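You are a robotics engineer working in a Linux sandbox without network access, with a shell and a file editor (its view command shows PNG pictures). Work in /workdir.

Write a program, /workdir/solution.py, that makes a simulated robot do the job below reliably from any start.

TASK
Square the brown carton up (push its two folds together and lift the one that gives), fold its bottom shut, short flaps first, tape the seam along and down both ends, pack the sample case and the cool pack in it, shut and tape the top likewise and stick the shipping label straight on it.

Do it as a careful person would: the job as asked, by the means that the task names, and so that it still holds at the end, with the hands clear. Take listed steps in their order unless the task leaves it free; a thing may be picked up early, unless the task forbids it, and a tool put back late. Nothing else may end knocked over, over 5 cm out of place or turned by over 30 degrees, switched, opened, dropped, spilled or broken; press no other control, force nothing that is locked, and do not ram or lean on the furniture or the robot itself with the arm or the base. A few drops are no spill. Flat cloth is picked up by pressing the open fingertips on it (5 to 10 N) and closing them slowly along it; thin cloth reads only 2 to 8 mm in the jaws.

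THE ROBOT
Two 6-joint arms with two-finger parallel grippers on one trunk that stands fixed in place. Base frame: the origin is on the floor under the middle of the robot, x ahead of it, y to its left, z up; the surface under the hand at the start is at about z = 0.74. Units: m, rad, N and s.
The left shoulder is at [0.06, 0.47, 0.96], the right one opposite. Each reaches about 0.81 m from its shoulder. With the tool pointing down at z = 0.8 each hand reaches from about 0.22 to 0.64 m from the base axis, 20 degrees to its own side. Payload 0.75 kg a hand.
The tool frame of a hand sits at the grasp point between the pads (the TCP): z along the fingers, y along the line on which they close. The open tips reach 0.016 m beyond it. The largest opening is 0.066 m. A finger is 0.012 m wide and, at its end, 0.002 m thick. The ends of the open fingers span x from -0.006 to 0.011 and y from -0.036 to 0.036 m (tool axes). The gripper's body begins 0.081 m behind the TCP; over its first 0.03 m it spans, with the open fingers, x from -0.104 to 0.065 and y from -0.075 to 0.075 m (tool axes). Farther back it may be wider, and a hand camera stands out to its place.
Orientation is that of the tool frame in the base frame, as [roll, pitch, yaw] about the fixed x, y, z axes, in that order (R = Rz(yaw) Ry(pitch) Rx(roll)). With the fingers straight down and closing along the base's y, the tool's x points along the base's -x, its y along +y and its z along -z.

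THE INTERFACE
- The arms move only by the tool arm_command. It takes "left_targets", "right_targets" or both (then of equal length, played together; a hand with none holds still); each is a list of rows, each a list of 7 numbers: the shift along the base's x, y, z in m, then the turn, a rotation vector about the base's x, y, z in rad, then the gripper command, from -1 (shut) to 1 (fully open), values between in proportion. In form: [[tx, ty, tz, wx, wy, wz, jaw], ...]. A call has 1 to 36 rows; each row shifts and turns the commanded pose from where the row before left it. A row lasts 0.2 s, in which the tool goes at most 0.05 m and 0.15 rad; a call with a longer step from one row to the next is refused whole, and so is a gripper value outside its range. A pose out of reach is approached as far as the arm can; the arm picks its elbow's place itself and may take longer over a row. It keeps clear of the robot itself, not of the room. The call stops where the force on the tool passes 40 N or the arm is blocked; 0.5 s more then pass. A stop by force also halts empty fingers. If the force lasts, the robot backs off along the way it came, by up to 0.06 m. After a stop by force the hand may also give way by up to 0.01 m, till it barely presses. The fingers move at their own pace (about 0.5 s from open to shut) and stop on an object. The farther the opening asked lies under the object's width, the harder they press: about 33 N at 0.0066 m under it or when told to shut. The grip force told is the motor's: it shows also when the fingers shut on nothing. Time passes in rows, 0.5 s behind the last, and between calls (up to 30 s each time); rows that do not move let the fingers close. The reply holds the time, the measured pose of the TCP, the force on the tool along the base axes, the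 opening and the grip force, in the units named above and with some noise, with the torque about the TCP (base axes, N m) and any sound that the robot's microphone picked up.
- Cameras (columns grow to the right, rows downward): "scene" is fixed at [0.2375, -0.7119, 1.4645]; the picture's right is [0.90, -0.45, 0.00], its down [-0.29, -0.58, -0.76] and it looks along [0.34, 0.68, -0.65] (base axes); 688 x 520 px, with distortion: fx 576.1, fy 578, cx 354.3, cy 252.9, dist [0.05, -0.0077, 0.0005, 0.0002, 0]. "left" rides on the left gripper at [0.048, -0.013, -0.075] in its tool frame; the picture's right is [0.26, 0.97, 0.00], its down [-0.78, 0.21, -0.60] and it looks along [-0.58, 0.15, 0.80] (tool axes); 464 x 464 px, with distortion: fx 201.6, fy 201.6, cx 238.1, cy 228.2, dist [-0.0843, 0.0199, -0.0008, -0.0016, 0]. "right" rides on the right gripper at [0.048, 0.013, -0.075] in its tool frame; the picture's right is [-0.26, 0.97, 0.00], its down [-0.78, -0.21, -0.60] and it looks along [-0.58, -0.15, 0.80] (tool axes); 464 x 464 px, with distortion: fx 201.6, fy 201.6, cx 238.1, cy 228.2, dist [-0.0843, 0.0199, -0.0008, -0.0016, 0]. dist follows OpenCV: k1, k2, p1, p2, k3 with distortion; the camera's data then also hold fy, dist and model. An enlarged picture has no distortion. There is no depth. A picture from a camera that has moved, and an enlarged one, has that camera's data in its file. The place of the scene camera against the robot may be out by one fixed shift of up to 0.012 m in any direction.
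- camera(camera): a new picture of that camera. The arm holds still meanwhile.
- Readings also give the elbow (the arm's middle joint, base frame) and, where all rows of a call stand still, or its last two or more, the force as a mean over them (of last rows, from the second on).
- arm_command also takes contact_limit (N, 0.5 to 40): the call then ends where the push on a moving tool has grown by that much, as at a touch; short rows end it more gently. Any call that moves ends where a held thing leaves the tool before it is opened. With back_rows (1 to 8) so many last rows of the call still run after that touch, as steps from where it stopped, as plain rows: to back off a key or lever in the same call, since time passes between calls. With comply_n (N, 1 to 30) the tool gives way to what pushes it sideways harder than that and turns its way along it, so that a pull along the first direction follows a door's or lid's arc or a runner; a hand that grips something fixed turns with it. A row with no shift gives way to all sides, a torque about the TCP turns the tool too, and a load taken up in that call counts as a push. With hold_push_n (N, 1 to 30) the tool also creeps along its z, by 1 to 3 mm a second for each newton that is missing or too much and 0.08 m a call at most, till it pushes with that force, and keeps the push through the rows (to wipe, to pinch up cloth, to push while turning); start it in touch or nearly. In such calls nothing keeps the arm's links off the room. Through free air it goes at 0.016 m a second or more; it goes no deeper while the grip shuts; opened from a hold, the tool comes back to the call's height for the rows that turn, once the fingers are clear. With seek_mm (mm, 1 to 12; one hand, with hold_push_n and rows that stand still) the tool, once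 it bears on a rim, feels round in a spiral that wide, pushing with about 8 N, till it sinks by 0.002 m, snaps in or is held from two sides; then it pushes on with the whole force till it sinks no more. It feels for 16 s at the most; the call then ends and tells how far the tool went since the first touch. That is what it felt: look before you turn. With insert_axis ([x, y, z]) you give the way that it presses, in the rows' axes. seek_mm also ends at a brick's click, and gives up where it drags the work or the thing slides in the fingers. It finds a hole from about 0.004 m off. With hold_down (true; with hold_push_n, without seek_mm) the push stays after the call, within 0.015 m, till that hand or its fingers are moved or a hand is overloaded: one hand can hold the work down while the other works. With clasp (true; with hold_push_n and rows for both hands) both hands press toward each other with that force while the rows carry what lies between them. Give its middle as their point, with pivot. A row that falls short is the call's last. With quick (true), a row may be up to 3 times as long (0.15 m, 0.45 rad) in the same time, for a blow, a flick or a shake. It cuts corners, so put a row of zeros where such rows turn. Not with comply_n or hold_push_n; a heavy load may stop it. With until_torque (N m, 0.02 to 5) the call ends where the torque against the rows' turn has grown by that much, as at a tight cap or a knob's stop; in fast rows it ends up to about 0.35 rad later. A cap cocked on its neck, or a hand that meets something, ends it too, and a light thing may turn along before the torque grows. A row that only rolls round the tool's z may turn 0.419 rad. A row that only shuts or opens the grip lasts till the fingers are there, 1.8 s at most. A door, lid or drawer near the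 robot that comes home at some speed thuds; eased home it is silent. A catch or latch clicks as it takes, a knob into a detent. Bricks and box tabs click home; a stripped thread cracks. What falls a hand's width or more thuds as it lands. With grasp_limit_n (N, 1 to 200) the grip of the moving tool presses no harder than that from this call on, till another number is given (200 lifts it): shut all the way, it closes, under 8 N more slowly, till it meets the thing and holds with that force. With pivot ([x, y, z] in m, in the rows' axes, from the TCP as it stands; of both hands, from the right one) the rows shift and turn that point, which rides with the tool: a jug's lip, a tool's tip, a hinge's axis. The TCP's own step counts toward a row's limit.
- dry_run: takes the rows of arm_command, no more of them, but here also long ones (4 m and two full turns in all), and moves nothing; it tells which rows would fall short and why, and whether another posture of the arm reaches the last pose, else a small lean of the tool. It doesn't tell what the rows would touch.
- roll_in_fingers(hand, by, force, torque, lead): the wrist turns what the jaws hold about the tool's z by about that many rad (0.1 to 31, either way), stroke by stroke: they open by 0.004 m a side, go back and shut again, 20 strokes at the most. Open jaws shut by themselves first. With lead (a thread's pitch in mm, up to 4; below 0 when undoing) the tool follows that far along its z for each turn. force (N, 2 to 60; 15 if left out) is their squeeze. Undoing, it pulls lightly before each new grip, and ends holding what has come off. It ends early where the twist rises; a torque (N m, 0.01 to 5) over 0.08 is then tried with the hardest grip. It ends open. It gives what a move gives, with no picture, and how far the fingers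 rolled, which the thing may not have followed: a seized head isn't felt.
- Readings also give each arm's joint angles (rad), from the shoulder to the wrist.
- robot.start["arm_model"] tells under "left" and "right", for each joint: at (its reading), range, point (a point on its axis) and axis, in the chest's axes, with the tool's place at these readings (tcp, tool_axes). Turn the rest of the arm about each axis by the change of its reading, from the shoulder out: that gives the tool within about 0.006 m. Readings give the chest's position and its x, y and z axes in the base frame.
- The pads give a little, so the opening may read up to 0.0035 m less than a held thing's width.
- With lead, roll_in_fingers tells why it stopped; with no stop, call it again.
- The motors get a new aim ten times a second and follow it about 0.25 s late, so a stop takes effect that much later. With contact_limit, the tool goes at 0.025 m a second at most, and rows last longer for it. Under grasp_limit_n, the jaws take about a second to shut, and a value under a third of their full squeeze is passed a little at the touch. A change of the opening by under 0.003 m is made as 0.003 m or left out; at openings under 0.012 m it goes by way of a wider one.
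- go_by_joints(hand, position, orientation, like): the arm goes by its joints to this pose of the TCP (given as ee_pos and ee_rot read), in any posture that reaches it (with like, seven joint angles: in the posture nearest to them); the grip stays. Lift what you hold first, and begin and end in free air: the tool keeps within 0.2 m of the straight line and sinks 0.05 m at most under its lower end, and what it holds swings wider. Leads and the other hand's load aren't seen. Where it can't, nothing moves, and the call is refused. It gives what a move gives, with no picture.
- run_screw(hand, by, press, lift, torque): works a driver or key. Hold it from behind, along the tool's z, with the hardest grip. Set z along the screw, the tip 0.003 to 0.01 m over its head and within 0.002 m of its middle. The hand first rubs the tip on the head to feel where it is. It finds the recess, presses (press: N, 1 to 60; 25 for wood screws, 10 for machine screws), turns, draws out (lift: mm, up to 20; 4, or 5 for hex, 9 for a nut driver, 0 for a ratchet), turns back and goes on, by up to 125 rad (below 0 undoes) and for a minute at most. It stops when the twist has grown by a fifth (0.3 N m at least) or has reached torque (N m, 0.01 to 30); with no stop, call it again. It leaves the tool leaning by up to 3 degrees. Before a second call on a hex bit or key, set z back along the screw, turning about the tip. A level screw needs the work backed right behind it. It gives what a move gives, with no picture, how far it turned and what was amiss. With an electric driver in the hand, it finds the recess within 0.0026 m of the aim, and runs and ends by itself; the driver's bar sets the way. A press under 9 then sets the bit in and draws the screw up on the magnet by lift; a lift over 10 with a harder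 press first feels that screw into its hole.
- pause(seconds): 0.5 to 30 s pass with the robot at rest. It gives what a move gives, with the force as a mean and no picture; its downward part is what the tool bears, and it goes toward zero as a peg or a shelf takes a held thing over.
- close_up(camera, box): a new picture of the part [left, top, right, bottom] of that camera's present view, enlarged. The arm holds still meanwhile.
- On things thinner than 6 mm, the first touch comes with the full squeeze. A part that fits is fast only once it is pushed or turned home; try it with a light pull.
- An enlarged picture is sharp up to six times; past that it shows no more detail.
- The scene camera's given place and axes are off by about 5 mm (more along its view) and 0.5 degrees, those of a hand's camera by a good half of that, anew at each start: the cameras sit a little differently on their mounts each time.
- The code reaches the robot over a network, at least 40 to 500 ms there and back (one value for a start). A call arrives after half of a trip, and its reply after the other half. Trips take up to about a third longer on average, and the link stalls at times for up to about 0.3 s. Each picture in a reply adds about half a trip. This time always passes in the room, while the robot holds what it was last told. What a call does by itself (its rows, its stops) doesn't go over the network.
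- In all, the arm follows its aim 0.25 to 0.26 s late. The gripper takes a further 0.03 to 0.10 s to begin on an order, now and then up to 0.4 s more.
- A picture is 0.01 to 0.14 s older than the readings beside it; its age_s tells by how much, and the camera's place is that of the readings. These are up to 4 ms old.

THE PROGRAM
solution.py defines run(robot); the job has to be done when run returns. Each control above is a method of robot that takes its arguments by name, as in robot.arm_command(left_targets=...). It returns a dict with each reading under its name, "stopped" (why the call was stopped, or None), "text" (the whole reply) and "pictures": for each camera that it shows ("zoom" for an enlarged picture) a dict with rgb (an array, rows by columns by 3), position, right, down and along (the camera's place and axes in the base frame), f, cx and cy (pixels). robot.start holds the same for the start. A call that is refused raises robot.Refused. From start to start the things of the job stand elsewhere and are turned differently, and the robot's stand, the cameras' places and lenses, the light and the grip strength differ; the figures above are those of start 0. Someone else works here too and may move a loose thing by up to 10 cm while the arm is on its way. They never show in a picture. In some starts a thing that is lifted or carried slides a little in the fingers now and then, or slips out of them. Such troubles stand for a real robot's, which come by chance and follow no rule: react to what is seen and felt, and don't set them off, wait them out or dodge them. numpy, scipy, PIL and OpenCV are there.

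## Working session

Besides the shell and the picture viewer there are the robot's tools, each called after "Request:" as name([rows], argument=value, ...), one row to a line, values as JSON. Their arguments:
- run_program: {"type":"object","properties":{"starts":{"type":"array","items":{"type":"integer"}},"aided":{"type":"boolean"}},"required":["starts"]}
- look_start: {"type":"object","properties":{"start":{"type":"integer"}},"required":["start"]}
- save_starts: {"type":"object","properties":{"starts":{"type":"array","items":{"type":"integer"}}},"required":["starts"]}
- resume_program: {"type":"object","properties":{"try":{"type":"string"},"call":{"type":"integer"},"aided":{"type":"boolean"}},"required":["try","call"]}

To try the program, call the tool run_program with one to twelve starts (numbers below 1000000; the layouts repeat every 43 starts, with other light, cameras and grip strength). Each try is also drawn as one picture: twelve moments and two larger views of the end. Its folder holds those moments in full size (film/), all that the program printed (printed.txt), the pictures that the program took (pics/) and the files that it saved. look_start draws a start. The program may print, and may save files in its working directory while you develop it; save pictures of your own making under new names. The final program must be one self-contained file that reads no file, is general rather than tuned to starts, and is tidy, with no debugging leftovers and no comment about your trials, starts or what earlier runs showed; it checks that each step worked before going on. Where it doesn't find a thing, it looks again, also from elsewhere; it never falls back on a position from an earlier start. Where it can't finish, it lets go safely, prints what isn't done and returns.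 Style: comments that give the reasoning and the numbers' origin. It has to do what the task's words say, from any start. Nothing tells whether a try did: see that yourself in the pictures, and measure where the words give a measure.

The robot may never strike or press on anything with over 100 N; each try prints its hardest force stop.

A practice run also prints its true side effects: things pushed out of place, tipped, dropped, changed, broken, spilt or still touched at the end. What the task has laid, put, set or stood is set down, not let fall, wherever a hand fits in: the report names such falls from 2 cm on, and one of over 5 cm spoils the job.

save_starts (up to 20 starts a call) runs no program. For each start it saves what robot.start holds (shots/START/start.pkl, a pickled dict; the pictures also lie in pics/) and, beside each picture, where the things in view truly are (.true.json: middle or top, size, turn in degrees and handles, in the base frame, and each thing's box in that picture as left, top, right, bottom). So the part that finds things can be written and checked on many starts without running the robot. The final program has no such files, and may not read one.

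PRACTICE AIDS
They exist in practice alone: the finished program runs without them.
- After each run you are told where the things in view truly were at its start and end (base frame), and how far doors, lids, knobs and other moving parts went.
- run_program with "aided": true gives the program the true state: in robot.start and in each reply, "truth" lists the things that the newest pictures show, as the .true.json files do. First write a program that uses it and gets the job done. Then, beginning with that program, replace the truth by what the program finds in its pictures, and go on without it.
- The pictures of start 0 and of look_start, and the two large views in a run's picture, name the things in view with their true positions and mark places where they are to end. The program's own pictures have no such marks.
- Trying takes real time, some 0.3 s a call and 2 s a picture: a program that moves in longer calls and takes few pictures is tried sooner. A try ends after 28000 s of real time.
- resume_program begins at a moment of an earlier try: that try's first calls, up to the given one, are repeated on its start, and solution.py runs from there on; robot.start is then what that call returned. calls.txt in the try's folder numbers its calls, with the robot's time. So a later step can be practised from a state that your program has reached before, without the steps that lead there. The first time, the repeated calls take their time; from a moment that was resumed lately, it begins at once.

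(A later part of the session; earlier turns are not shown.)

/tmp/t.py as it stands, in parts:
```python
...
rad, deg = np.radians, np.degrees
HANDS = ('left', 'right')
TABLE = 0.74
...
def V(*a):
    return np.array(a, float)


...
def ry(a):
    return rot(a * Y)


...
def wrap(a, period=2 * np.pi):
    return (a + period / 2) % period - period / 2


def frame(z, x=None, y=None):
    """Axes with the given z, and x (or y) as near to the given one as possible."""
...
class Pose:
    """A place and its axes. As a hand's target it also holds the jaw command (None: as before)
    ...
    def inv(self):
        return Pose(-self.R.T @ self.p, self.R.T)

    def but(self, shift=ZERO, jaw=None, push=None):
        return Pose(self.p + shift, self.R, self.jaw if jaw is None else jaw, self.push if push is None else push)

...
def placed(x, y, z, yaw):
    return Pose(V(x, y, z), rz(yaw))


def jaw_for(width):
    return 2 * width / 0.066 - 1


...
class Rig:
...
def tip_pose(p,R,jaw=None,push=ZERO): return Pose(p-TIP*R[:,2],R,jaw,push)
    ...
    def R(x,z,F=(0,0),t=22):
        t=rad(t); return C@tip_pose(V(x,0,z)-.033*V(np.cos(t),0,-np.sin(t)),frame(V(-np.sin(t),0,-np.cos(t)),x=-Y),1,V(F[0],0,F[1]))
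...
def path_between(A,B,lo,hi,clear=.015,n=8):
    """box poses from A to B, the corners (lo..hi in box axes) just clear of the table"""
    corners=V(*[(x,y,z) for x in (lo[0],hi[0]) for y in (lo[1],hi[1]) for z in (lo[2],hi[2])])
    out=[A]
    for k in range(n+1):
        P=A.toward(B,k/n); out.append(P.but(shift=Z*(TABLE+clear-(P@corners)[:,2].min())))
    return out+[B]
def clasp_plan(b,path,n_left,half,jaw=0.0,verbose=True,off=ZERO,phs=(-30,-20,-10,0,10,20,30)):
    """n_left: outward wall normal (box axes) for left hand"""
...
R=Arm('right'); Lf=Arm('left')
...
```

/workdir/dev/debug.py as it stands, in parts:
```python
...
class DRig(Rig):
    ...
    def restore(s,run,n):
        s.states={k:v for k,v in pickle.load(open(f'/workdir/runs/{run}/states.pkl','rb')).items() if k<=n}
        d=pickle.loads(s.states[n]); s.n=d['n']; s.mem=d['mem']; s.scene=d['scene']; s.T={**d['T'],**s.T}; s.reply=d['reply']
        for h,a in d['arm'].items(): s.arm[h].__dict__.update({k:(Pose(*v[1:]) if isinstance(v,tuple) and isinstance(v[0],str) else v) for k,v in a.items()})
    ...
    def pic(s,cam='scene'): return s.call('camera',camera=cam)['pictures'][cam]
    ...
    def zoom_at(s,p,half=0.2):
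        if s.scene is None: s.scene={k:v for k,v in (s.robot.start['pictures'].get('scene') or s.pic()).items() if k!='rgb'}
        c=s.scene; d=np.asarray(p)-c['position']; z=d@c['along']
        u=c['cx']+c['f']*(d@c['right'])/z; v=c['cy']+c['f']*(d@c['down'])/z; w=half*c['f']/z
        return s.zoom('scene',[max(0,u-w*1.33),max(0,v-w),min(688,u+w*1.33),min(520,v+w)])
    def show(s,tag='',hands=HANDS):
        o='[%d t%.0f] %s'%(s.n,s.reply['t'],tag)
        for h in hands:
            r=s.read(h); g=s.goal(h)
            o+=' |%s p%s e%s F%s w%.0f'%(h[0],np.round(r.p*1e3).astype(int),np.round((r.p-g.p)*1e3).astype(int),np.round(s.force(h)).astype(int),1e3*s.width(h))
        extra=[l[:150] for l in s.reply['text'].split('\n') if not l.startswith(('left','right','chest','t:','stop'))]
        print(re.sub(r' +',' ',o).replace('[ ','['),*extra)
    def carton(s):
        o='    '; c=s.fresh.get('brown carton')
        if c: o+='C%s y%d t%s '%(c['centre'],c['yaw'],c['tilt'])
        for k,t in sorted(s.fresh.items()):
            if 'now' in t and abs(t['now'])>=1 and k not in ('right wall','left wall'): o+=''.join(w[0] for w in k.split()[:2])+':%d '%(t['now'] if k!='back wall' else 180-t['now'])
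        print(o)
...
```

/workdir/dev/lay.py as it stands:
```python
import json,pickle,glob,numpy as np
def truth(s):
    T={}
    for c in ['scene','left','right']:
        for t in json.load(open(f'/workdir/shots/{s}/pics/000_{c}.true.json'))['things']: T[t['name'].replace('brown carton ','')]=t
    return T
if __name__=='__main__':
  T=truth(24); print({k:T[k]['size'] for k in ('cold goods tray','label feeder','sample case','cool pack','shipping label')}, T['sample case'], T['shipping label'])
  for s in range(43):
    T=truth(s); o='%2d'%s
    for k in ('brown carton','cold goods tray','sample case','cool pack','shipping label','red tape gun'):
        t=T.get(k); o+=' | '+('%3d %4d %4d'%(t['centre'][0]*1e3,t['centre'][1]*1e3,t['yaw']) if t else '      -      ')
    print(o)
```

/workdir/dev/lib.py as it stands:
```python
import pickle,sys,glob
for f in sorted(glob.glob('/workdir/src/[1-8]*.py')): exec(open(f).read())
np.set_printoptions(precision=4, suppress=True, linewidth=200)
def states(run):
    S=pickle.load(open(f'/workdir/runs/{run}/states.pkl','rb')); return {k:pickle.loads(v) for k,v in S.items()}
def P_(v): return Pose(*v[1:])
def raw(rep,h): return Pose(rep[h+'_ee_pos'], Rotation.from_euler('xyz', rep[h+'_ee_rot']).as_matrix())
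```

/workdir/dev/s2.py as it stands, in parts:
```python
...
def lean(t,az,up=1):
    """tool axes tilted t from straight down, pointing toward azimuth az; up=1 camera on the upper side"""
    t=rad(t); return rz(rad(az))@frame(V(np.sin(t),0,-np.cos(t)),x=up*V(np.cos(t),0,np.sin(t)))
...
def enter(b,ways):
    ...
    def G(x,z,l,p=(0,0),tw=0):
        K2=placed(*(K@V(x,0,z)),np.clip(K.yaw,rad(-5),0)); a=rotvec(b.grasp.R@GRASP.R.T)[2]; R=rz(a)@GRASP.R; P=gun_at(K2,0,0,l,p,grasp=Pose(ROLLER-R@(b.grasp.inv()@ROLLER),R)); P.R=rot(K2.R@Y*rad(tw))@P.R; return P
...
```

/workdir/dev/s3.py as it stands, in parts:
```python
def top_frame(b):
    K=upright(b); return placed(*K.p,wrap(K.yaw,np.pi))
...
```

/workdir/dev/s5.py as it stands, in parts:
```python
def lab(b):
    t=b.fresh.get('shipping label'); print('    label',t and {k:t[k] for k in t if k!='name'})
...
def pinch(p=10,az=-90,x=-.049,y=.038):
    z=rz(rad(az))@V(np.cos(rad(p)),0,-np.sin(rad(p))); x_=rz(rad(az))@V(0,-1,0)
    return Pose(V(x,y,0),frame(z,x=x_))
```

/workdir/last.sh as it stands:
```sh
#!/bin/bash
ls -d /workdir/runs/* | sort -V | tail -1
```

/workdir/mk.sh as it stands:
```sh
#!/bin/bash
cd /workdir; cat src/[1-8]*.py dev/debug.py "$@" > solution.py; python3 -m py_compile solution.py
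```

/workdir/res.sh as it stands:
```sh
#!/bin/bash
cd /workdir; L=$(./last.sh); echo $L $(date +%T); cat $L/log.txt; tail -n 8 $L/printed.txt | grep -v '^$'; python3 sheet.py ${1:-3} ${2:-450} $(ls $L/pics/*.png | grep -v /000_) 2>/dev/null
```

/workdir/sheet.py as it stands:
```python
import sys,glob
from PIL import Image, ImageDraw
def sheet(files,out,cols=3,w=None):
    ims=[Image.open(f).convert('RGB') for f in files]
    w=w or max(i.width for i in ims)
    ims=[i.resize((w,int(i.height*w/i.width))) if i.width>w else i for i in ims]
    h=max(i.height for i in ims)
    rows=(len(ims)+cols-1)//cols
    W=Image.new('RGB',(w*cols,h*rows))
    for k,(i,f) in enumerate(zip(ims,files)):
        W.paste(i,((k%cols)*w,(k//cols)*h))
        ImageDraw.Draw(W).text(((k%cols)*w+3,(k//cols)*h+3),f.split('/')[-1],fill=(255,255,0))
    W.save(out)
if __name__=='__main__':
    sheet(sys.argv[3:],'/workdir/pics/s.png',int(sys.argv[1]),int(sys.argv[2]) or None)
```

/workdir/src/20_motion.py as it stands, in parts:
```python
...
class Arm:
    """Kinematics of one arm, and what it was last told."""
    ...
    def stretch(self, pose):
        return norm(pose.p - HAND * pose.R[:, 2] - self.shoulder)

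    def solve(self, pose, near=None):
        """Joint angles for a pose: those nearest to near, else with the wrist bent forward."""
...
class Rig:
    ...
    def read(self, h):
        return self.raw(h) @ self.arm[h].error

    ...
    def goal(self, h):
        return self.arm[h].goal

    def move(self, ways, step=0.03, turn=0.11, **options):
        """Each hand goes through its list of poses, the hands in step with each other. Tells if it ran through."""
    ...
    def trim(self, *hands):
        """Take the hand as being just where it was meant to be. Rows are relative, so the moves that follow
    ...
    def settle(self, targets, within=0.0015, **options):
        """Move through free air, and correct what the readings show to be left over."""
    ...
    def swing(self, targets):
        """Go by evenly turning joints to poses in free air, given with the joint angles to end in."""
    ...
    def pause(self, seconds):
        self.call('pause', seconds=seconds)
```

View /workdir/pics/s.png

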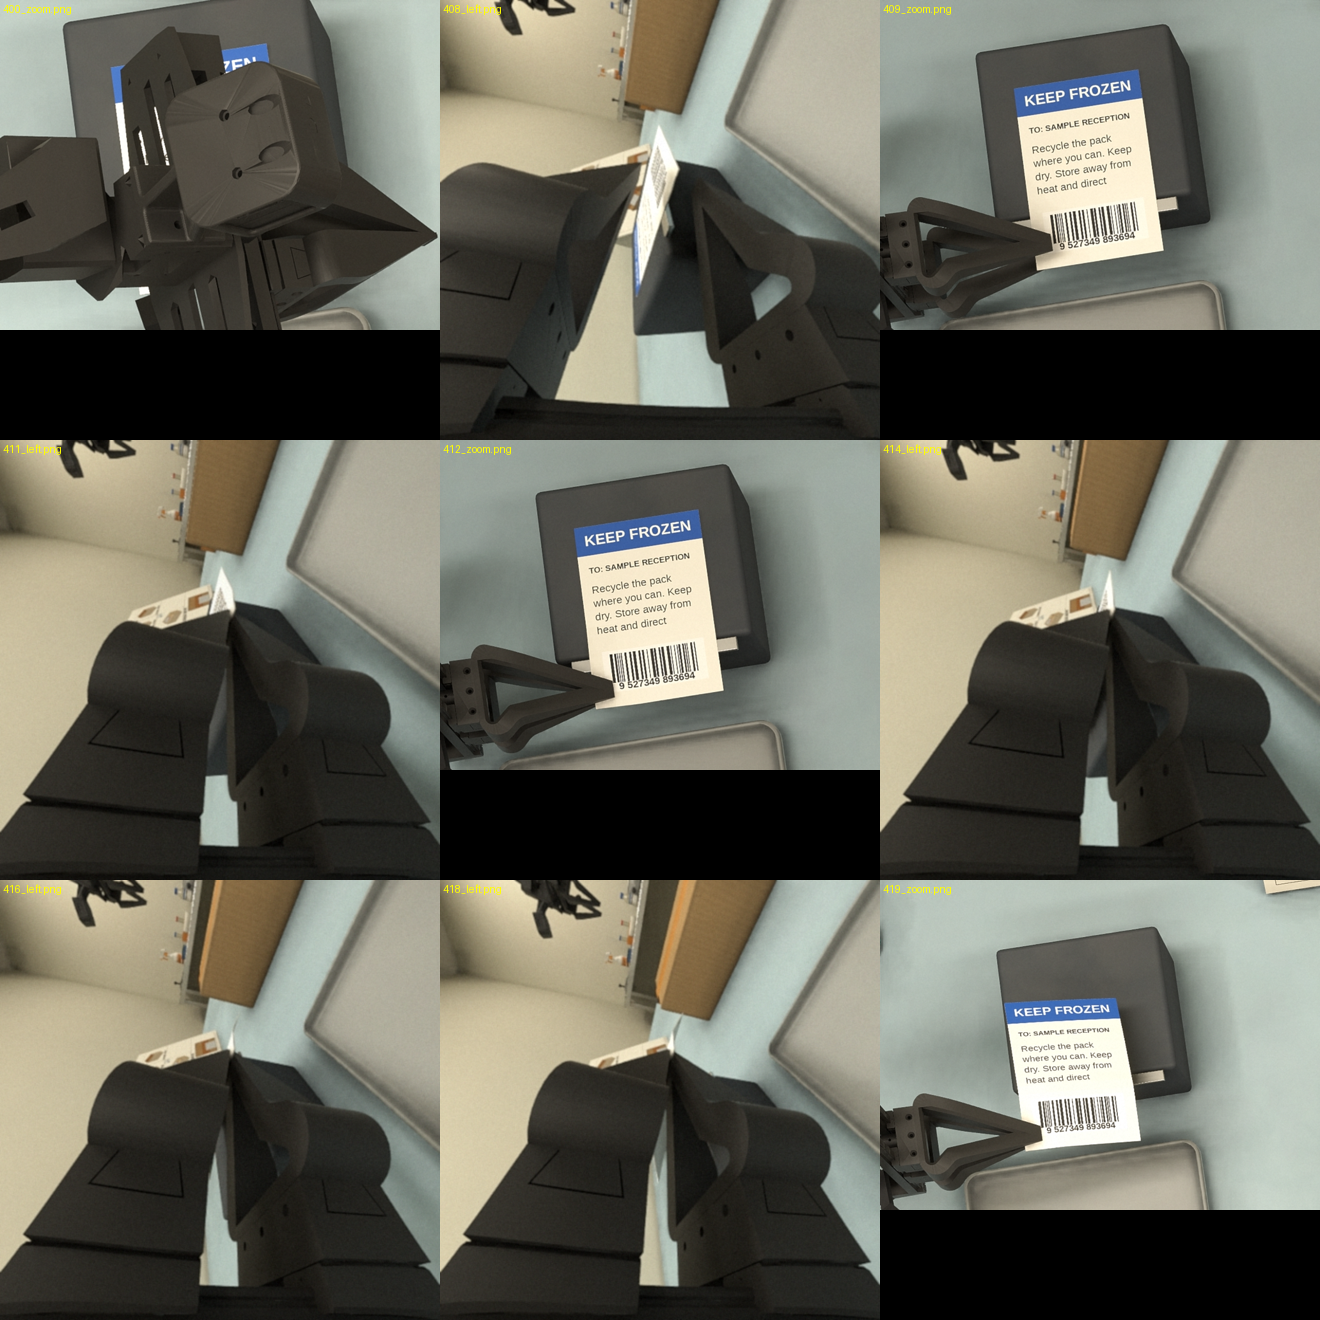

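```bash
cd /workdir
cat > dev/e37.py <<'E'
def main(b):
    b.restore('066_start24',353); K=top_frame(b); T=K@Pose(V(0,.02,.002),np.eye(3)); g=pinch(p=4)
    def Lp(dx,dz): return (T@g.but(shift=V(dx,0,dz))).but(jaw=-1)
    def Rp(x,z,f=0,y=0): return T@tip_pose(V(x,y,z+.002),lean(30,90),-1,-f*Z)
    def sh(t):
        b.show(t); t=b.fresh.get('shipping label'); print('     ',t and (np.round(1e3*(T.inv()@V(*t['centre']))),t['yaw'],t['tilt'],t['foot_top_z'])); b.zoom_at(T.p,.1)
    b.move(dict(left=[b.goal('left').but(shift=.05*Z),Lp(.013,.08)])); b.settle(dict(left=Lp(.013,.05))); sh('over')
    b.move(dict(left=Lp(.012,.036)),step=.004); sh('touch')
    b.move(dict(left=[Lp(.005,.025),Lp(.001,.014)]),step=.004); sh('low')
    enter(b,dict(right=[Rp(.045,.1),Rp(.045,0),Rp(-.045,0)])); b.settle(dict(right=Rp(.045,.02)))
    b.move(dict(right=[Rp(.045,0),Rp(.045,0,6)]),step=.005); sh('pressed')
    b.move(dict(right=Rp(-.005,0,6)),step=.006); sh('stroked')
    P=Lp(.001,.014).but(jaw=jaw_for(.012)); b.move(dict(left=[P]*4)); sh('open')
    b.move(dict(left=[P.but(shift=-.05*P.R[:,2]),P.but(shift=-.12*P.R[:,2]+.05*Z)]),step=.008); sh('left off')
    b.move(dict(right=Rp(-.052,0,6)),step=.006); b.move(dict(right=[Rp(-.052,.03),Rp(-.052,.1,y=-.2)])); sh('done')
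E
./mk.sh dev/s[0-5].py dev/e37.py;  tail -1 runs/066_start24/calls.txt
```

```text
353 786.5 s close_up
```

Request:
resume_program(try="066_start24", call=353, aided=true)

```text
start 24: the program ran to its end; ended at 819 s after 23 calls; force stops 0; side effects: none; picture: runs/067_start24/film.png
truly, at the start (base frame, m): brown carton middle [0.367, -0.028, 0.742], turned -90.0 degrees; sample case middle [0.414, 0.22, 0.771], turned -90.0 degrees; brown carton inside top [0.322, -0.028, 0.816], turned -90.0 degrees; cool pack middle [0.31, 0.22, 0.761], turned -90.0 degrees; shipping label middle [0.536, 0.19, 0.815], turned -90.0 degrees; brown carton left wall middle [0.367, 0.005, 0.748], turned to 2.0 degrees (shut 90.0, open 0.0); brown carton left bottom flap middle [0.283, 0.005, 0.748], turned to 0.0 degrees (shut 90.0, open 0.0); brown carton front bottom flap middle [0.279, -0.028, 0.742], turned to 0.0 degrees (shut 90.0, open 0.0); brown carton back wall middle [0.367, -0.173, 0.751], turned to 178.0 degrees (shut 90.0, open 0.0); brown carton left top flap middle [0.451, 0.005, 0.748], turned to 0.0 degrees (shut 90.0, open 0.0); brown carton back bottom flap middle [0.279, -0.173, 0.751], turned to 0.0 degrees (shut 90.0, open 0.0); brown carton front top flap middle [0.455, -0.028, 0.742], turned to 0.0 degrees (shut 90.0, open 0.0); brown carton back top flap middle [0.455, -0.173, 0.751], turned to 0.0 degrees (shut 90.0, open 0.0); cold goods tray middle [0.362, 0.22, 0.748], turned -90.0 degrees; label feeder middle [0.562, 0.19, 0.777], turned -90.0 degrees; red tape gun middle [0.407, -0.4, 0.769], turned 0.0 degrees
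truly, at the end (base frame, m): brown carton middle [0.312, -0.183, 0.792], turned 169.0 degrees; shipping label middle [0.324, -0.092, 0.846], turned -103.0 degrees; brown carton back top flap middle [0.332, -0.073, 0.843], turned to 90.3 degrees (shut 90.0, open 0.0); brown carton back wall middle [0.339, -0.037, 0.792], turned to 91.1 degrees (shut 90.0, open 0.0); brown carton front top flap middle [0.32, -0.147, 0.843], turned to 90.2 degrees (shut 90.0, open 0.0); brown carton left top flap middle [0.394, -0.125, 0.839], turned to 90.0 degrees (shut 90.0, open 0.0); brown carton right top flap middle [0.257, -0.096, 0.839], turned to 90.0 degrees (shut 90.0, open 0.0); brown carton back bottom flap middle [0.332, -0.073, 0.742], turned to 90.0 degrees (shut 90.0, open 0.0); brown carton left wall middle [0.431, -0.131, 0.792], turned to 88.9 degrees (shut 90.0, open 0.0); cold goods tray middle [0.362, 0.22, 0.748], turned -90.0 degrees; red tape gun middle [0.403, -0.388, 0.769], turned 12.0 degrees; brown carton right wall middle [0.221, -0.089, 0.792], turned to 88.9 degrees (shut 90.0, open 0.0); label feeder middle [0.562, 0.19, 0.777], turned -90.0 degrees; carton leaflet middle [0.757, -0.16, 0.873], turned -90.0 degrees
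truly, parts that move: brown carton left wall turns from 90 (shut) to 0 (open) degrees: 2 at the start, 2 to 88.9 on the way, 88.9 at the end; brown carton left bottom flap turns from 90 (shut) to 0 (open) degrees: 0 at the start, 0 to 0 on the way, 0 at the end; brown carton front bottom flap turns from 90 (shut) to 0 (open) degrees: 0 at the start, 0 to 0 on the way, 0 at the end; brown carton back wall turns from 90 (shut) to 0 (open) degrees: 178 at the start, 91.1 to 178 on the way, 91.1 at the end; brown carton left top flap turns from 90 (shut) to 0 (open) degrees: 0 at the start, 0 to 90 on the way, 90 at the end; brown carton back bottom flap turns from 90 (shut) to 0 (open) degrees: 0 at the start, 0 to 90 on the way, 90 at the end; brown carton front top flap turns from 90 (shut) to 0 (open) degrees: 0 at the start, 0 to 90.2 on the way, 90.2 at the end; brown carton back top flap turns from 90 (shut) to 0 (open) degrees: 0 at the start, 0 to 90.3 on the way, 90.3 at the end
```

```bash
cd /workdir; ./res.sh 3 440
```

```text
/workdir/runs/067_start24 09:55:49
[357 t792] over |l p[359 -59 892] e[0 0 -3] F[-1 2 -2] w0 |r p[360 -413 1022] e[2 0 8] F[1 0 0] w55
      (array([11.,  2., 35.]), -101.0, 22, [0.858, 0.901])
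[359 t794] touch |l p[358 -60 881] e[-1 -1 1] F[-4 4 2] w0 |r p[360 -413 1022] e[2 0 8] F[1 0 0] w55
      (array([10.,  1., 24.]), -101.0, 22, [0.848, 0.891])
[361 t796] low |l p[346 -58 859] e[-2 -2 0] F[1 -1 2] w0 |r p[360 -413 1022] e[2 0 8] F[1 2 -2] w55
      (array([-0., -3., 10.]), -101.0, 12, [0.845, 0.866])
   right margin 0.35 stretch 0.467 [0.6 0.3 1.6 0.5 0.9 2.2] [0.8 0.3 2.  0.6 0.5 2.1]
[366 t805] pressed |l p[345 -58 857] e[-2 -1 -2] F[1 -1 1] w0 |r p[431 -118 862] e[1 1 2] F[2 0 15] w0
      (array([-2., -4.,  8.]), -100.0, 23, [0.844, 0.862])
[368 t808] stroked |l p[340 -60 856] e[-7 -3 -2] F[-2 1 0] w0 |r p[401 -122 863] e[19 -13 2] F[9 0 8] w0
      (array([-7., -8.,  8.]), -101.0, 24, [0.844, 0.861])
[370 t809] open |l p[340 -60 860] e[-7 -3 1] F[-4 4 6] w11 |r p[400 -122 862] e[18 -12 2] F[8 1 9] w0
      (array([-8., -7.,  8.]), -101.0, 25, [0.844, 0.861])
[372 t814] left off |l p[367 58 916] e[-2 -2 -1] F[4 -3 -4] w12 |r p[396 -119 862] e[14 -9 2] F[7 1 10] w0
      (array([-12.,  -4.,   2.]), -104.0, 6, [0.844, 0.85])
[375 t819] done |l p[366 59 916] e[-3 -2 -1] F[3 -3 -2] w12 |r p[298 -298 957] e[0 0 -4] F[4 1 -1] w0
      (array([-65.,  -1.,   1.]), -103.0, 0, [0.844, 0.847])
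```

View /workdir/pics/s.png

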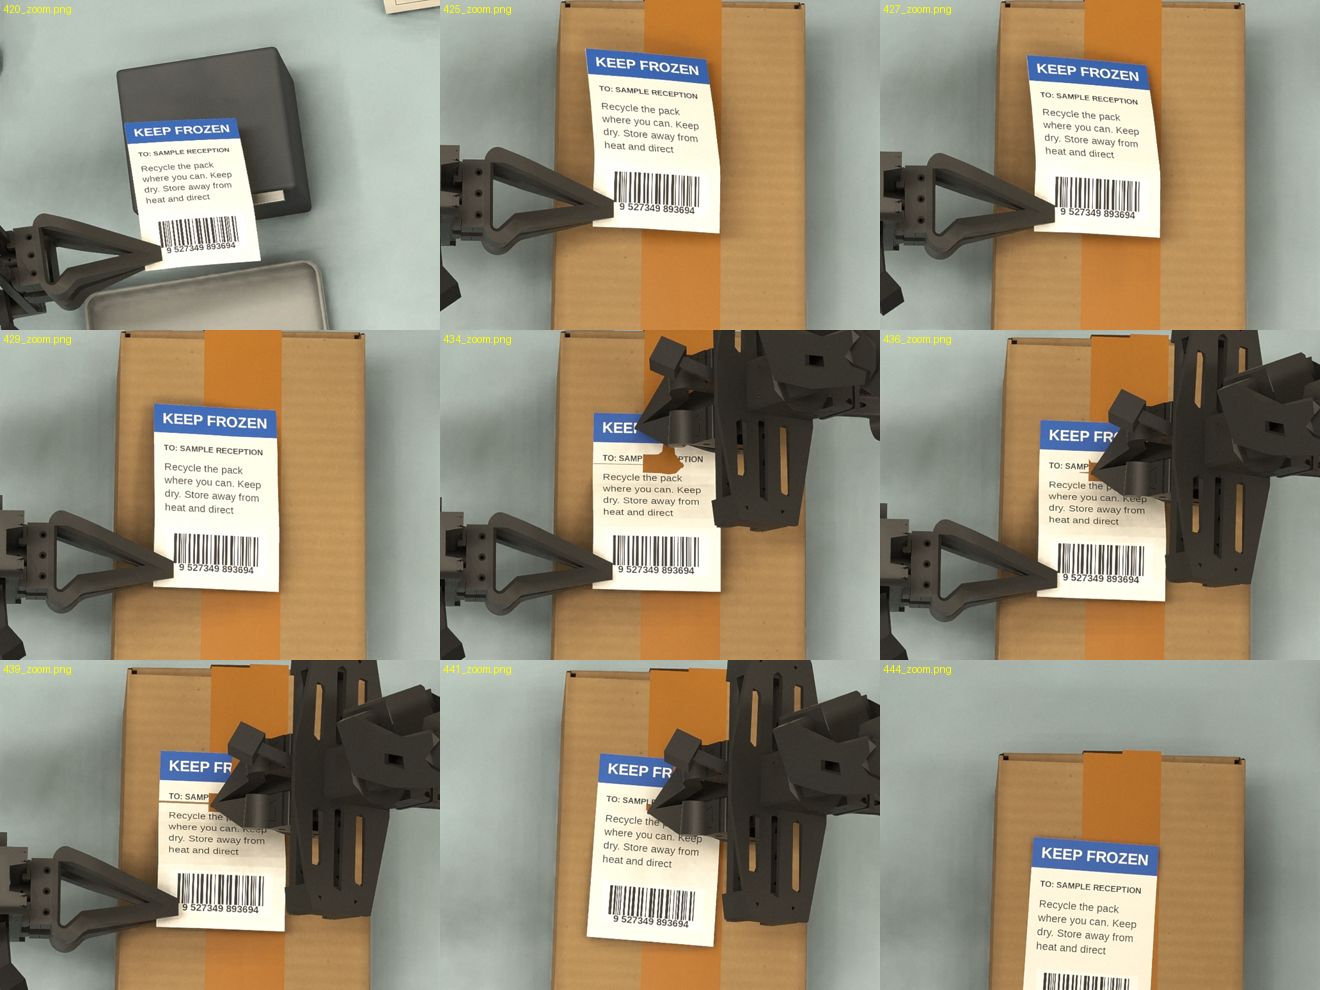

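```bash
cd /workdir
cat > dev/e38.py <<'E'
def main(b):
    b.restore('067_start24',376); K=top_frame(b); A=K.but(shift=-.0505*Z)
    lo,hi=V(-.109,-.076,-.054),V(.109,.076,.054)
    B=Pose(V(.40,-.12,TABLE+.109),ry(rad(100))); path=path_between(A,B,lo,hi)[:-1]
    pl=clasp_plan(b,path,Y,.076,off=V(0,0,-.01)); N=dict(left=Y,right=-Y); G={h:pl[h][7] for h in HANDS}
    pre={h:path[0]@G[h].but(shift=N[h]*.04) for h in HANDS}; up={h:pre[h].but(shift=.12*Z) for h in HANDS}
    b.swing({h:(up[h],b.arm[h].solve(up[h],pl[h][8][0])) for h in HANDS}); b.trim(*HANDS)
    b.settle({h:[pre[h],path[0]@G[h].but(shift=N[h]*.015)] for h in HANDS})
    b.move({h:path[0]@G[h].but(push=-N[h]*14) for h in HANDS},step=.005); b.show('clasped'); b.carton()
    path+=[Pose(B.p+.05*Z,ry(rad(125)))]
    for P in (path[1:6],path[6:-1],path[-1:]):
        b.move({h:[p@G[h].but(push=-N[h]*14+2*(p.R.T@Z)) for p in P] for h in HANDS},step=.012,turn=.07); b.show('mid'); b.carton(); lab(b); b.pic('left'); b.zoom_at(P[-1].p,.2)
    b.pause(3); lab(b); b.pic('right')
E
./mk.sh dev/s[0-5].py dev/e38.py;  tail -1 runs/067_start24/calls.txt
```

```text
376 818.9 s close_up
```

Request:
resume_program(try="067_start24", call=376, aided=true)

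```text
start 24: the program ran to its end; ended at 842 s after 16 calls; force stops 0; side effects: shipper is still touched; shipper back is still touched; cool pack does not stay where it was left; sample box does not stay where it was left; picture: runs/068_start24/film.png
truly, at the start (base frame, m): brown carton middle [0.367, -0.028, 0.742], turned -90.0 degrees; sample case middle [0.414, 0.22, 0.771], turned -90.0 degrees; brown carton inside top [0.322, -0.028, 0.816], turned -90.0 degrees; cool pack middle [0.31, 0.22, 0.761], turned -90.0 degrees; shipping label middle [0.536, 0.19, 0.815], turned -90.0 degrees; brown carton left wall middle [0.367, 0.005, 0.748], turned to 2.0 degrees (shut 90.0, open 0.0); brown carton left bottom flap middle [0.283, 0.005, 0.748], turned to 0.0 degrees (shut 90.0, open 0.0); brown carton front bottom flap middle [0.279, -0.028, 0.742], turned to 0.0 degrees (shut 90.0, open 0.0); brown carton back wall middle [0.367, -0.173, 0.751], turned to 178.0 degrees (shut 90.0, open 0.0); brown carton left top flap middle [0.451, 0.005, 0.748], turned to 0.0 degrees (shut 90.0, open 0.0); brown carton back bottom flap middle [0.279, -0.173, 0.751], turned to 0.0 degrees (shut 90.0, open 0.0); brown carton front top flap middle [0.455, -0.028, 0.742], turned to 0.0 degrees (shut 90.0, open 0.0); brown carton back top flap middle [0.455, -0.173, 0.751], turned to 0.0 degrees (shut 90.0, open 0.0); cold goods tray middle [0.362, 0.22, 0.748], turned -90.0 degrees; label feeder middle [0.562, 0.19, 0.777], turned -90.0 degrees; red tape gun middle [0.407, -0.4, 0.769], turned 0.0 degrees
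truly, at the end (base frame, m): brown carton middle [0.399, -0.189, 0.882], turned -160.0 degrees; shipping label middle [0.456, -0.105, 0.914], turned -95.0 degrees; brown carton back wall middle [0.411, -0.042, 0.904], turned to 91.1 degrees (shut 90.0, open 0.0); brown carton front top flap middle [0.45, -0.158, 0.9], turned to 90.1 degrees (shut 90.0, open 0.0); brown carton back bottom flap middle [0.359, -0.073, 0.886], turned to 89.9 degrees (shut 90.0, open 0.0); brown carton back top flap middle [0.456, -0.084, 0.912], turned to 90.2 degrees (shut 90.0, open 0.0); brown carton front bottom flap middle [0.353, -0.146, 0.874], turned to 90.0 degrees (shut 90.0, open 0.0); brown carton right top flap middle [0.431, -0.127, 0.972], turned to 89.9 degrees (shut 90.0, open 0.0); brown carton right bottom flap middle [0.341, -0.116, 0.948], turned to 89.7 degrees (shut 90.0, open 0.0); brown carton right wall middle [0.376, -0.126, 0.995], turned to 88.9 degrees (shut 90.0, open 0.0); red tape gun middle [0.403, -0.388, 0.769], turned 12.0 degrees; label feeder middle [0.562, 0.19, 0.777], turned -90.0 degrees; cold goods tray middle [0.362, 0.219, 0.748], turned -90.0 degrees; carton leaflet middle [0.757, -0.16, 0.873], turned -90.0 degrees
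truly, parts that move: brown carton left wall turns from 90 (shut) to 0 (open) degrees: 2 at the start, 2 to 88.9 on the way, 88.9 at the end; brown carton left bottom flap turns from 90 (shut) to 0 (open) degrees: 0 at the start, 0 to 0 on the way, 0 at the end; brown carton front bottom flap turns from 90 (shut) to 0 (open) degrees: 0 at the start, 0 to 90 on the way, 90 at the end; brown carton back wall turns from 90 (shut) to 0 (open) degrees: 178 at the start, 91.1 to 178 on the way, 91.1 at the end; brown carton left top flap turns from 90 (shut) to 0 (open) degrees: 0 at the start, 0 to 90 on the way, 89.9 at the end; brown carton back bottom flap turns from 90 (shut) to 0 (open) degrees: 0 at the start, 0 to 90 on the way, 89.9 at the end; brown carton front top flap turns from 90 (shut) to 0 (open) degrees: 0 at the start, 0 to 90.2 on the way, 90.1 at the end; brown carton back top flap turns from 90 (shut) to 0 (open) degrees: 0 at the start, 0 to 90.3 on the way, 90.2 at the end
```

```bash
cd /workdir; ./res.sh 4 330
```

```text
/workdir/runs/068_start24 09:59:12
left [-0.415  0.296  0.004 35.     0.    -1.     0.   ] [ 0.86  0.74  2.03  2.63  0.86 -0.77] [0.6  0.84 1.29 1.3  1.28 2.03]
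left [-0.417  0.092  0.027 35.    30.     1.     0.   ] [ 0.78  0.7   1.88  1.96  0.67 -2.93] [ 0.58  1.04  1.11  1.47  1.54 -0.73]
right [ -0.318   0.336   0.017  40.    -30.     -1.      0.   ] [ 0.5   0.41  2.69  2.53  0.89 -0.41] [0.14 0.85 1.53 1.08 1.85 2.1 ]
right [ -0.423   0.39    0.006  35.    -30.     -1.      0.   ] [ 0.44  0.48  2.69  2.45  1.02 -0.44] [0.12 0.82 1.61 1.13 1.8  2.06]
[381 t828] clasped |l p[339 -15 788] e[2 2 1] F[-3 25 8] w0 |r p[307 -204 795] e[3 -5 3] F[-10 -26 10] w0
    C[0.32, -0.182, 0.792] y168 t90 bb:90 bt:90 bw:88 ft:90 lt:90 rt:90 
[382 t832] mid |l p[371 -17 872] e[6 5 -3] F[-3 20 -3] w0 |r p[349 -204 888] e[-2 2 5] F[-8 -18 0] w0
    C[0.349, -0.184, 0.876] y162 t93 bb:90 bt:90 bw:88 ft:90 lt:90 rt:90 
    label {'centre': [0.413, -0.102, 0.898], 'size': [0.076, 0.114, 0.0], 'yaw': -102.0, 'tilt': 67, 'foot_top_z': [0.843, 0.954]}
[385 t836] mid |l p[404 -23 878] e[7 5 -1] F[-5 20 0] w0 |r p[397 -210 878] e[-3 2 3] F[-8 -18 -1] w0
    C[0.397, -0.189, 0.856] y-165 t83 bb:89 bt:90 bw:88 fb:90 ft:90 lt:89 rb:89 rt:89 
    label {'centre': [0.454, -0.105, 0.889], 'size': [0.076, 0.114, 0.0], 'yaw': -96.0, 'tilt': 73, 'foot_top_z': [0.832, 0.946]}
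[388 t838] mid |l p[404 -25 906] e[4 3 -2] F[-7 21 0] w0 |r p[400 -211 903] e[-2 1 1] F[0 -16 0] w0
    C[0.399, -0.189, 0.882] y-160 t83 bb:89 bt:90 bw:88 fb:90 ft:90 lt:89 rb:89 rt:89 
    label {'centre': [0.456, -0.105, 0.914], 'size': [0.076, 0.114, 0.0], 'yaw': -95.0, 'tilt': 75, 'foot_top_z': [0.856, 0.972]}
    label {'centre': [0.456, -0.105, 0.914], 'size': [0.076, 0.114, 0.0], 'yaw': -95.0, 'tilt': 75, 'foot_top_z': [0.856, 0.972]}
```

View /workdir/pics/s.png

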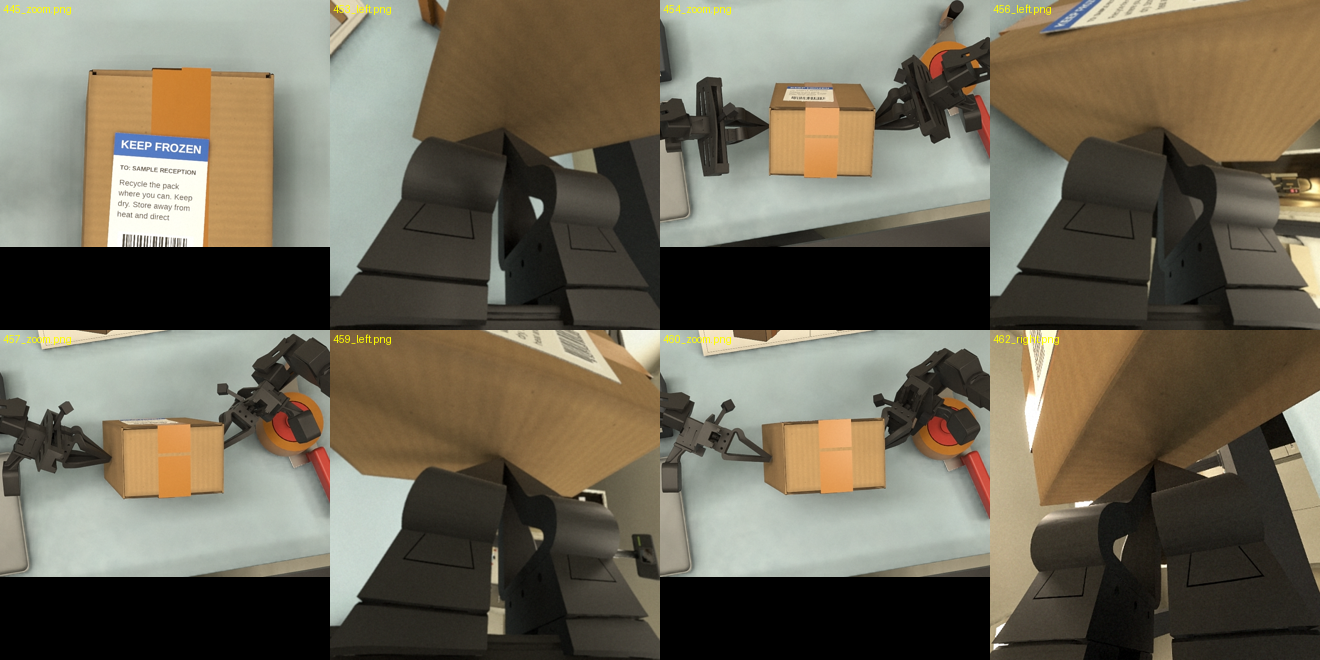

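```bash
cd /workdir
cat > dev/t9.py <<'E'
exec(open('/workdir/dev/lib.py').read()); exec(open('/workdir/dev/s0.py').read())
from lay import truth
La,Ra=Arm('left'),Arm('right')
for s in range(43):
    T=truth(s); t=T.get('brown carton')
    if not t: print(s,'-'); continue
    C=placed(t['centre'][0],t['centre'][1],TABLE,rad(t['yaw']))
    def L(x,z,t): t=rad(t); return C@tip_pose(V(x,0,z),frame(V(np.sin(t),0,-np.cos(t)),y=Y))
    def R(x,z,t=22): t=rad(t); return C@tip_pose(V(x,0,z)-.033*V(np.cos(t),0,-np.sin(t)),frame(V(-np.sin(t),0,-np.cos(t)),x=-Y))
    o='%2d C %3d %4d %4d'%(s,*(1e3*C.p[:2]),t['yaw'])+' L %.2f %.2f R %.2f %.2f'%(La.stretch(L(-.11,0,20)),La.stretch(L(0,.014,50)),Ra.stretch(R(.26,.01)),Ra.stretch(R(.11,.11)))
    for k in ('cold goods tray','sample case','cool pack','label feeder','red tape gun','carton leaflet'):
        u=T.get(k); o+=' |'+k.split()[-1][:4]+(' %4d %4d %4d'%(*(1e3*(C.inv()@V(*u['centre'])))[:2],deg(wrap(rad(u['yaw']-t['yaw'])))) if u else '       -       ')
    print(o)
print(T['carton leaflet'])
E
cd dev; python3 t9.py
```

```text
 0 C 366  -53  -80 L 0.44 0.46 R 0.38 0.43 |tray -338  109  -11 |case -327  160  -11 |pack -349   58  -11 |feed -219  303    6 |gun       -        |leaf       -       
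 1 C 386 -147  -78 L 0.52 0.54 R 0.39 0.41 |tray -289   70  -24 |case -267  118  -24 |pack -311   23  -24 |feed -189  271    0 |gun  364    8   81 |leaf       -       
 2 C 467  -78  -90 L 0.55 0.56 R 0.42 0.48 |tray -273  -17   81 |case -324   -9   81 |pack -221  -26   81 |feed -218  195    0 |gun       -        |leaf       -       
 3 C 416 -115  -87 L 0.53 0.55 R 0.37 0.43 |tray -284  -10  -95 |case -233  -15  -95 |pack -336   -4  -95 |feed -181  233    9 |gun  377    5  103 |leaf       -       
4 -
 5 C 374   19 -105 L 0.45 0.47 R 0.30 0.44 |tray -274  -83    9 |case -283  -33    9 |pack -266 -135    9 |feed -297  128   22 |gun       -        |leaf       -       
 6 C 409 -155  -59 L 0.53 0.55 R 0.51 0.48 |tray -280  223 -119 |case -236  196 -119 |pack -326  249 -119 |feed       -        |gun  355 -115   35 |leaf  309  303  -15
 7 C 412  -85 -106 L 0.55 0.57 R 0.28 0.40 |tray -243  -73  108 |case -292  -91  108 |pack -193  -57  108 |feed -293  112   44 |gun       -        |leaf       -       
 8 C 478  -57 -115 L 0.61 0.62 R 0.32 0.45 |tray -207 -107   20 |case -226  -59   20 |pack -189 -156   20 |feed -299   89   38 |gun  329  171  136 |leaf       -       
 9 C 363   29  -75 L 0.37 0.39 R 0.43 0.50 |tray -240  113  -27 |case -217  159  -27 |pack -264   66  -27 |feed -163  322  -13 |gun  351  -26   73 |leaf       -       
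10 -
11 C 410   12  -97 L 0.46 0.48 R 0.36 0.47 |tray -240  -22 -167 |case -229  -73 -167 |pack -251   28 -167 |feed -255  189   11 |gun       -        |leaf       -       
12 C 469 -102  -93 L 0.57 0.59 R 0.40 0.46 |tray -230  -88    4 |case -235  -36    4 |pack -225 -140    4 |feed -196  154  -20 |gun       -        |leaf       -       
13 C 460 -177 -130 L 0.72 0.73 R 0.21 0.36 |tray -247 -260  -45 |case -209 -224  -45 |pack -284 -297  -45 |feed -326  -57   55 |gun       -        |leaf       -       
14 C 384  -48  -53 L 0.43 0.45 R 0.54 0.52 |tray -215  139  -36 |case -183  181  -36 |pack -246   98  -36 |feed  -98  301  -20 |gun  270 -212   53 |leaf       -       
15 C 417 -128  -90 L 0.55 0.56 R 0.36 0.41 |tray -229  -42   89 |case -281  -41   89 |pack -177  -43   89 |feed -217  195    0 |gun  372   39   90 |leaf       -       
16 C 394 -148  -77 L 0.53 0.55 R 0.40 0.42 |tray -283   69   90 |case -335   69   90 |pack -231   69   90 |feed -217  269  -42 |gun  358  -10   77 |leaf       -       
17 C 422 -172 -114 L 0.64 0.66 R 0.24 0.35 |tray -291 -157   13 |case -302 -106   13 |pack -278 -208   13 |feed -320   80    2 |gun       -        |leaf       -       
18 C 407 -139  -70 L 0.52 0.54 R 0.45 0.45 |tray -268  127  -11 |case -258  179  -11 |pack -278   76  -11 |feed -115  320   -8 |gun       -        |leaf       -       
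19 C 333   41 -102 L 0.40 0.41 R 0.29 0.44 |tray -250  -35  111 |case -298  -55  111 |pack -201  -17  111 |feed -226  205   -2 |gun       -        |leaf   54  398   11
20 C 348  -99  -60 L 0.45 0.48 R 0.45 0.45 |tray -207  131  152 |case -230   85  152 |pack -182  177  152 |feed       -        |gun  322 -117   67 |leaf  256  302  -38
21 C 368 -186  -82 L 0.55 0.57 R 0.35 0.37 |tray -268   33  -92 |case -216   32  -92 |pack -321   35  -92 |feed -193  223    0 |gun  387  -36   80 |leaf       -       
22 C 343 -108  -85 L 0.48 0.50 R 0.31 0.37 |tray -260   20  -11 |case -249   72  -11 |pack -270  -29  -11 |feed -228  265  -33 |gun  326   51   80 |leaf       -       
23 C 467  -28  -90 L 0.51 0.53 R 0.43 0.51 |tray -254  -30  -87 |case -201  -28  -87 |pack -306  -32  -87 |feed -218  195    0 |gun  372   39   90 |leaf       -       
24 C 367  -28  -90 L 0.44 0.46 R 0.33 0.43 |tray -248   -5    0 |case -248   46    0 |pack -248  -56    0 |feed -218  195    0 |gun  372   39   90 |leaf       -       
25 C 367  -78  -90 L 0.48 0.50 R 0.32 0.40 |tray -343    6  -82 |case -292   13  -82 |pack -394   -1  -82 |feed -218  195    0 |gun       -        |leaf       -       
26 C 400 -127  -97 L 0.55 0.57 R 0.30 0.38 |tray -235  -18    8 |case -242   32    8 |pack -228  -70    8 |feed -290  189  -11 |gun       -        |leaf       -       
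27 C 367  -28  -90 L 0.44 0.46 R 0.33 0.43 |tray -323    6 -100 |case -271   -4 -100 |pack -374   16 -100 |feed -218  195    0 |gun       -        |leaf       -       
28 C 417  -78  -90 L 0.51 0.53 R 0.37 0.44 |tray -336  -21  103 |case -387  -33  103 |pack -285  -10  103 |feed -218  195    0 |gun  371   40   90 |leaf       -       
29 C 406 -194 -101 L 0.62 0.63 R 0.29 0.35 |tray       -        |case -272   14   15 |pack -244  -86   15 |feed       -        |gun  348  107  111 |leaf   74  408   20
30 C 418  -65  -62 L 0.46 0.48 R 0.52 0.52 |tray -313  151   86 |case -365  153   86 |pack -262  148   86 |feed -167  328   -6 |gun  308 -115   58 |leaf       -       
31 C 408 -106  -86 L 0.52 0.54 R 0.37 0.43 |tray -262   91    6 |case -267  143    6 |pack -255   38    6 |feed -247  312    0 |gun  359   59   66 |leaf       -       
32 C 395  -75  -63 L 0.46 0.48 R 0.49 0.49 |tray -244   93  -33 |case -215  136  -33 |pack -272   49  -33 |feed -118  263   -8 |gun       -        |leaf       -       
33 C 342 -109  -76 L 0.47 0.49 R 0.36 0.39 |tray -294   91 -122 |case -250   63 -122 |pack -337  120 -122 |feed -198  292  -11 |gun       -        |leaf       -       
34 C 459 -137  -82 L 0.57 0.59 R 0.44 0.47 |tray -276  -39  -94 |case -224  -44  -94 |pack -328  -36  -94 |feed -198  195   -2 |gun  363  -42   58 |leaf       -       
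35 C 370   21 -102 L 0.44 0.45 R 0.31 0.45 |tray -223  -53    6 |case -228   -1    6 |pack -218 -104    6 |feed -157  180    6 |gun       -        |leaf       -       
36 C 375 -158  -83 L 0.53 0.55 R 0.35 0.38 |tray -294   48    0 |case -293   99    0 |pack -294   -4    0 |feed       -        |gun  367   36   86 |leaf       -       
37 C 383 -130  -97 L 0.54 0.56 R 0.29 0.37 |tray       -        |case -325  -32   90 |pack -221  -32   90 |feed       -        |gun       -        |leaf       -       
38 C 345 -101  -53 L 0.46 0.48 R 0.49 0.46 |tray -213  205 -108 |case -163  189 -108 |pack -262  221 -108 |feed  -12  317  -29 |gun       -        |leaf       -       
39 C 367 -128  -90 L 0.52 0.53 R 0.31 0.37 |tray -248   -5    0 |case -248   46    0 |pack -248  -56    0 |feed -218  195    0 |gun  372   39   90 |leaf       -       
40 C 367  -78  -90 L 0.48 0.50 R 0.32 0.40 |tray -248   -5    0 |case -248   46    0 |pack -248  -56    0 |feed -218  195    0 |gun       -        |leaf       -       
41 C 367 -128  -90 L 0.52 0.53 R 0.31 0.37 |tray -248   -5    0 |case -248   46    0 |pack -248  -56    0 |feed -218  195    0 |gun       -        |leaf       -       
42 C 367  -78  -90 L 0.48 0.50 R 0.32 0.40 |tray -248   -5    0 |case -248   46    0 |pack -248  -56    0 |feed       -        |gun       -        |leaf       -       Traceback (most recent call last):
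  File "/workdir/dev/t9.py", line 14, in <module>
    print(T['carton leaflet'])
          ~^^^^^^^^^^^^^^^^^^
KeyError: 'carton leaflet'
```

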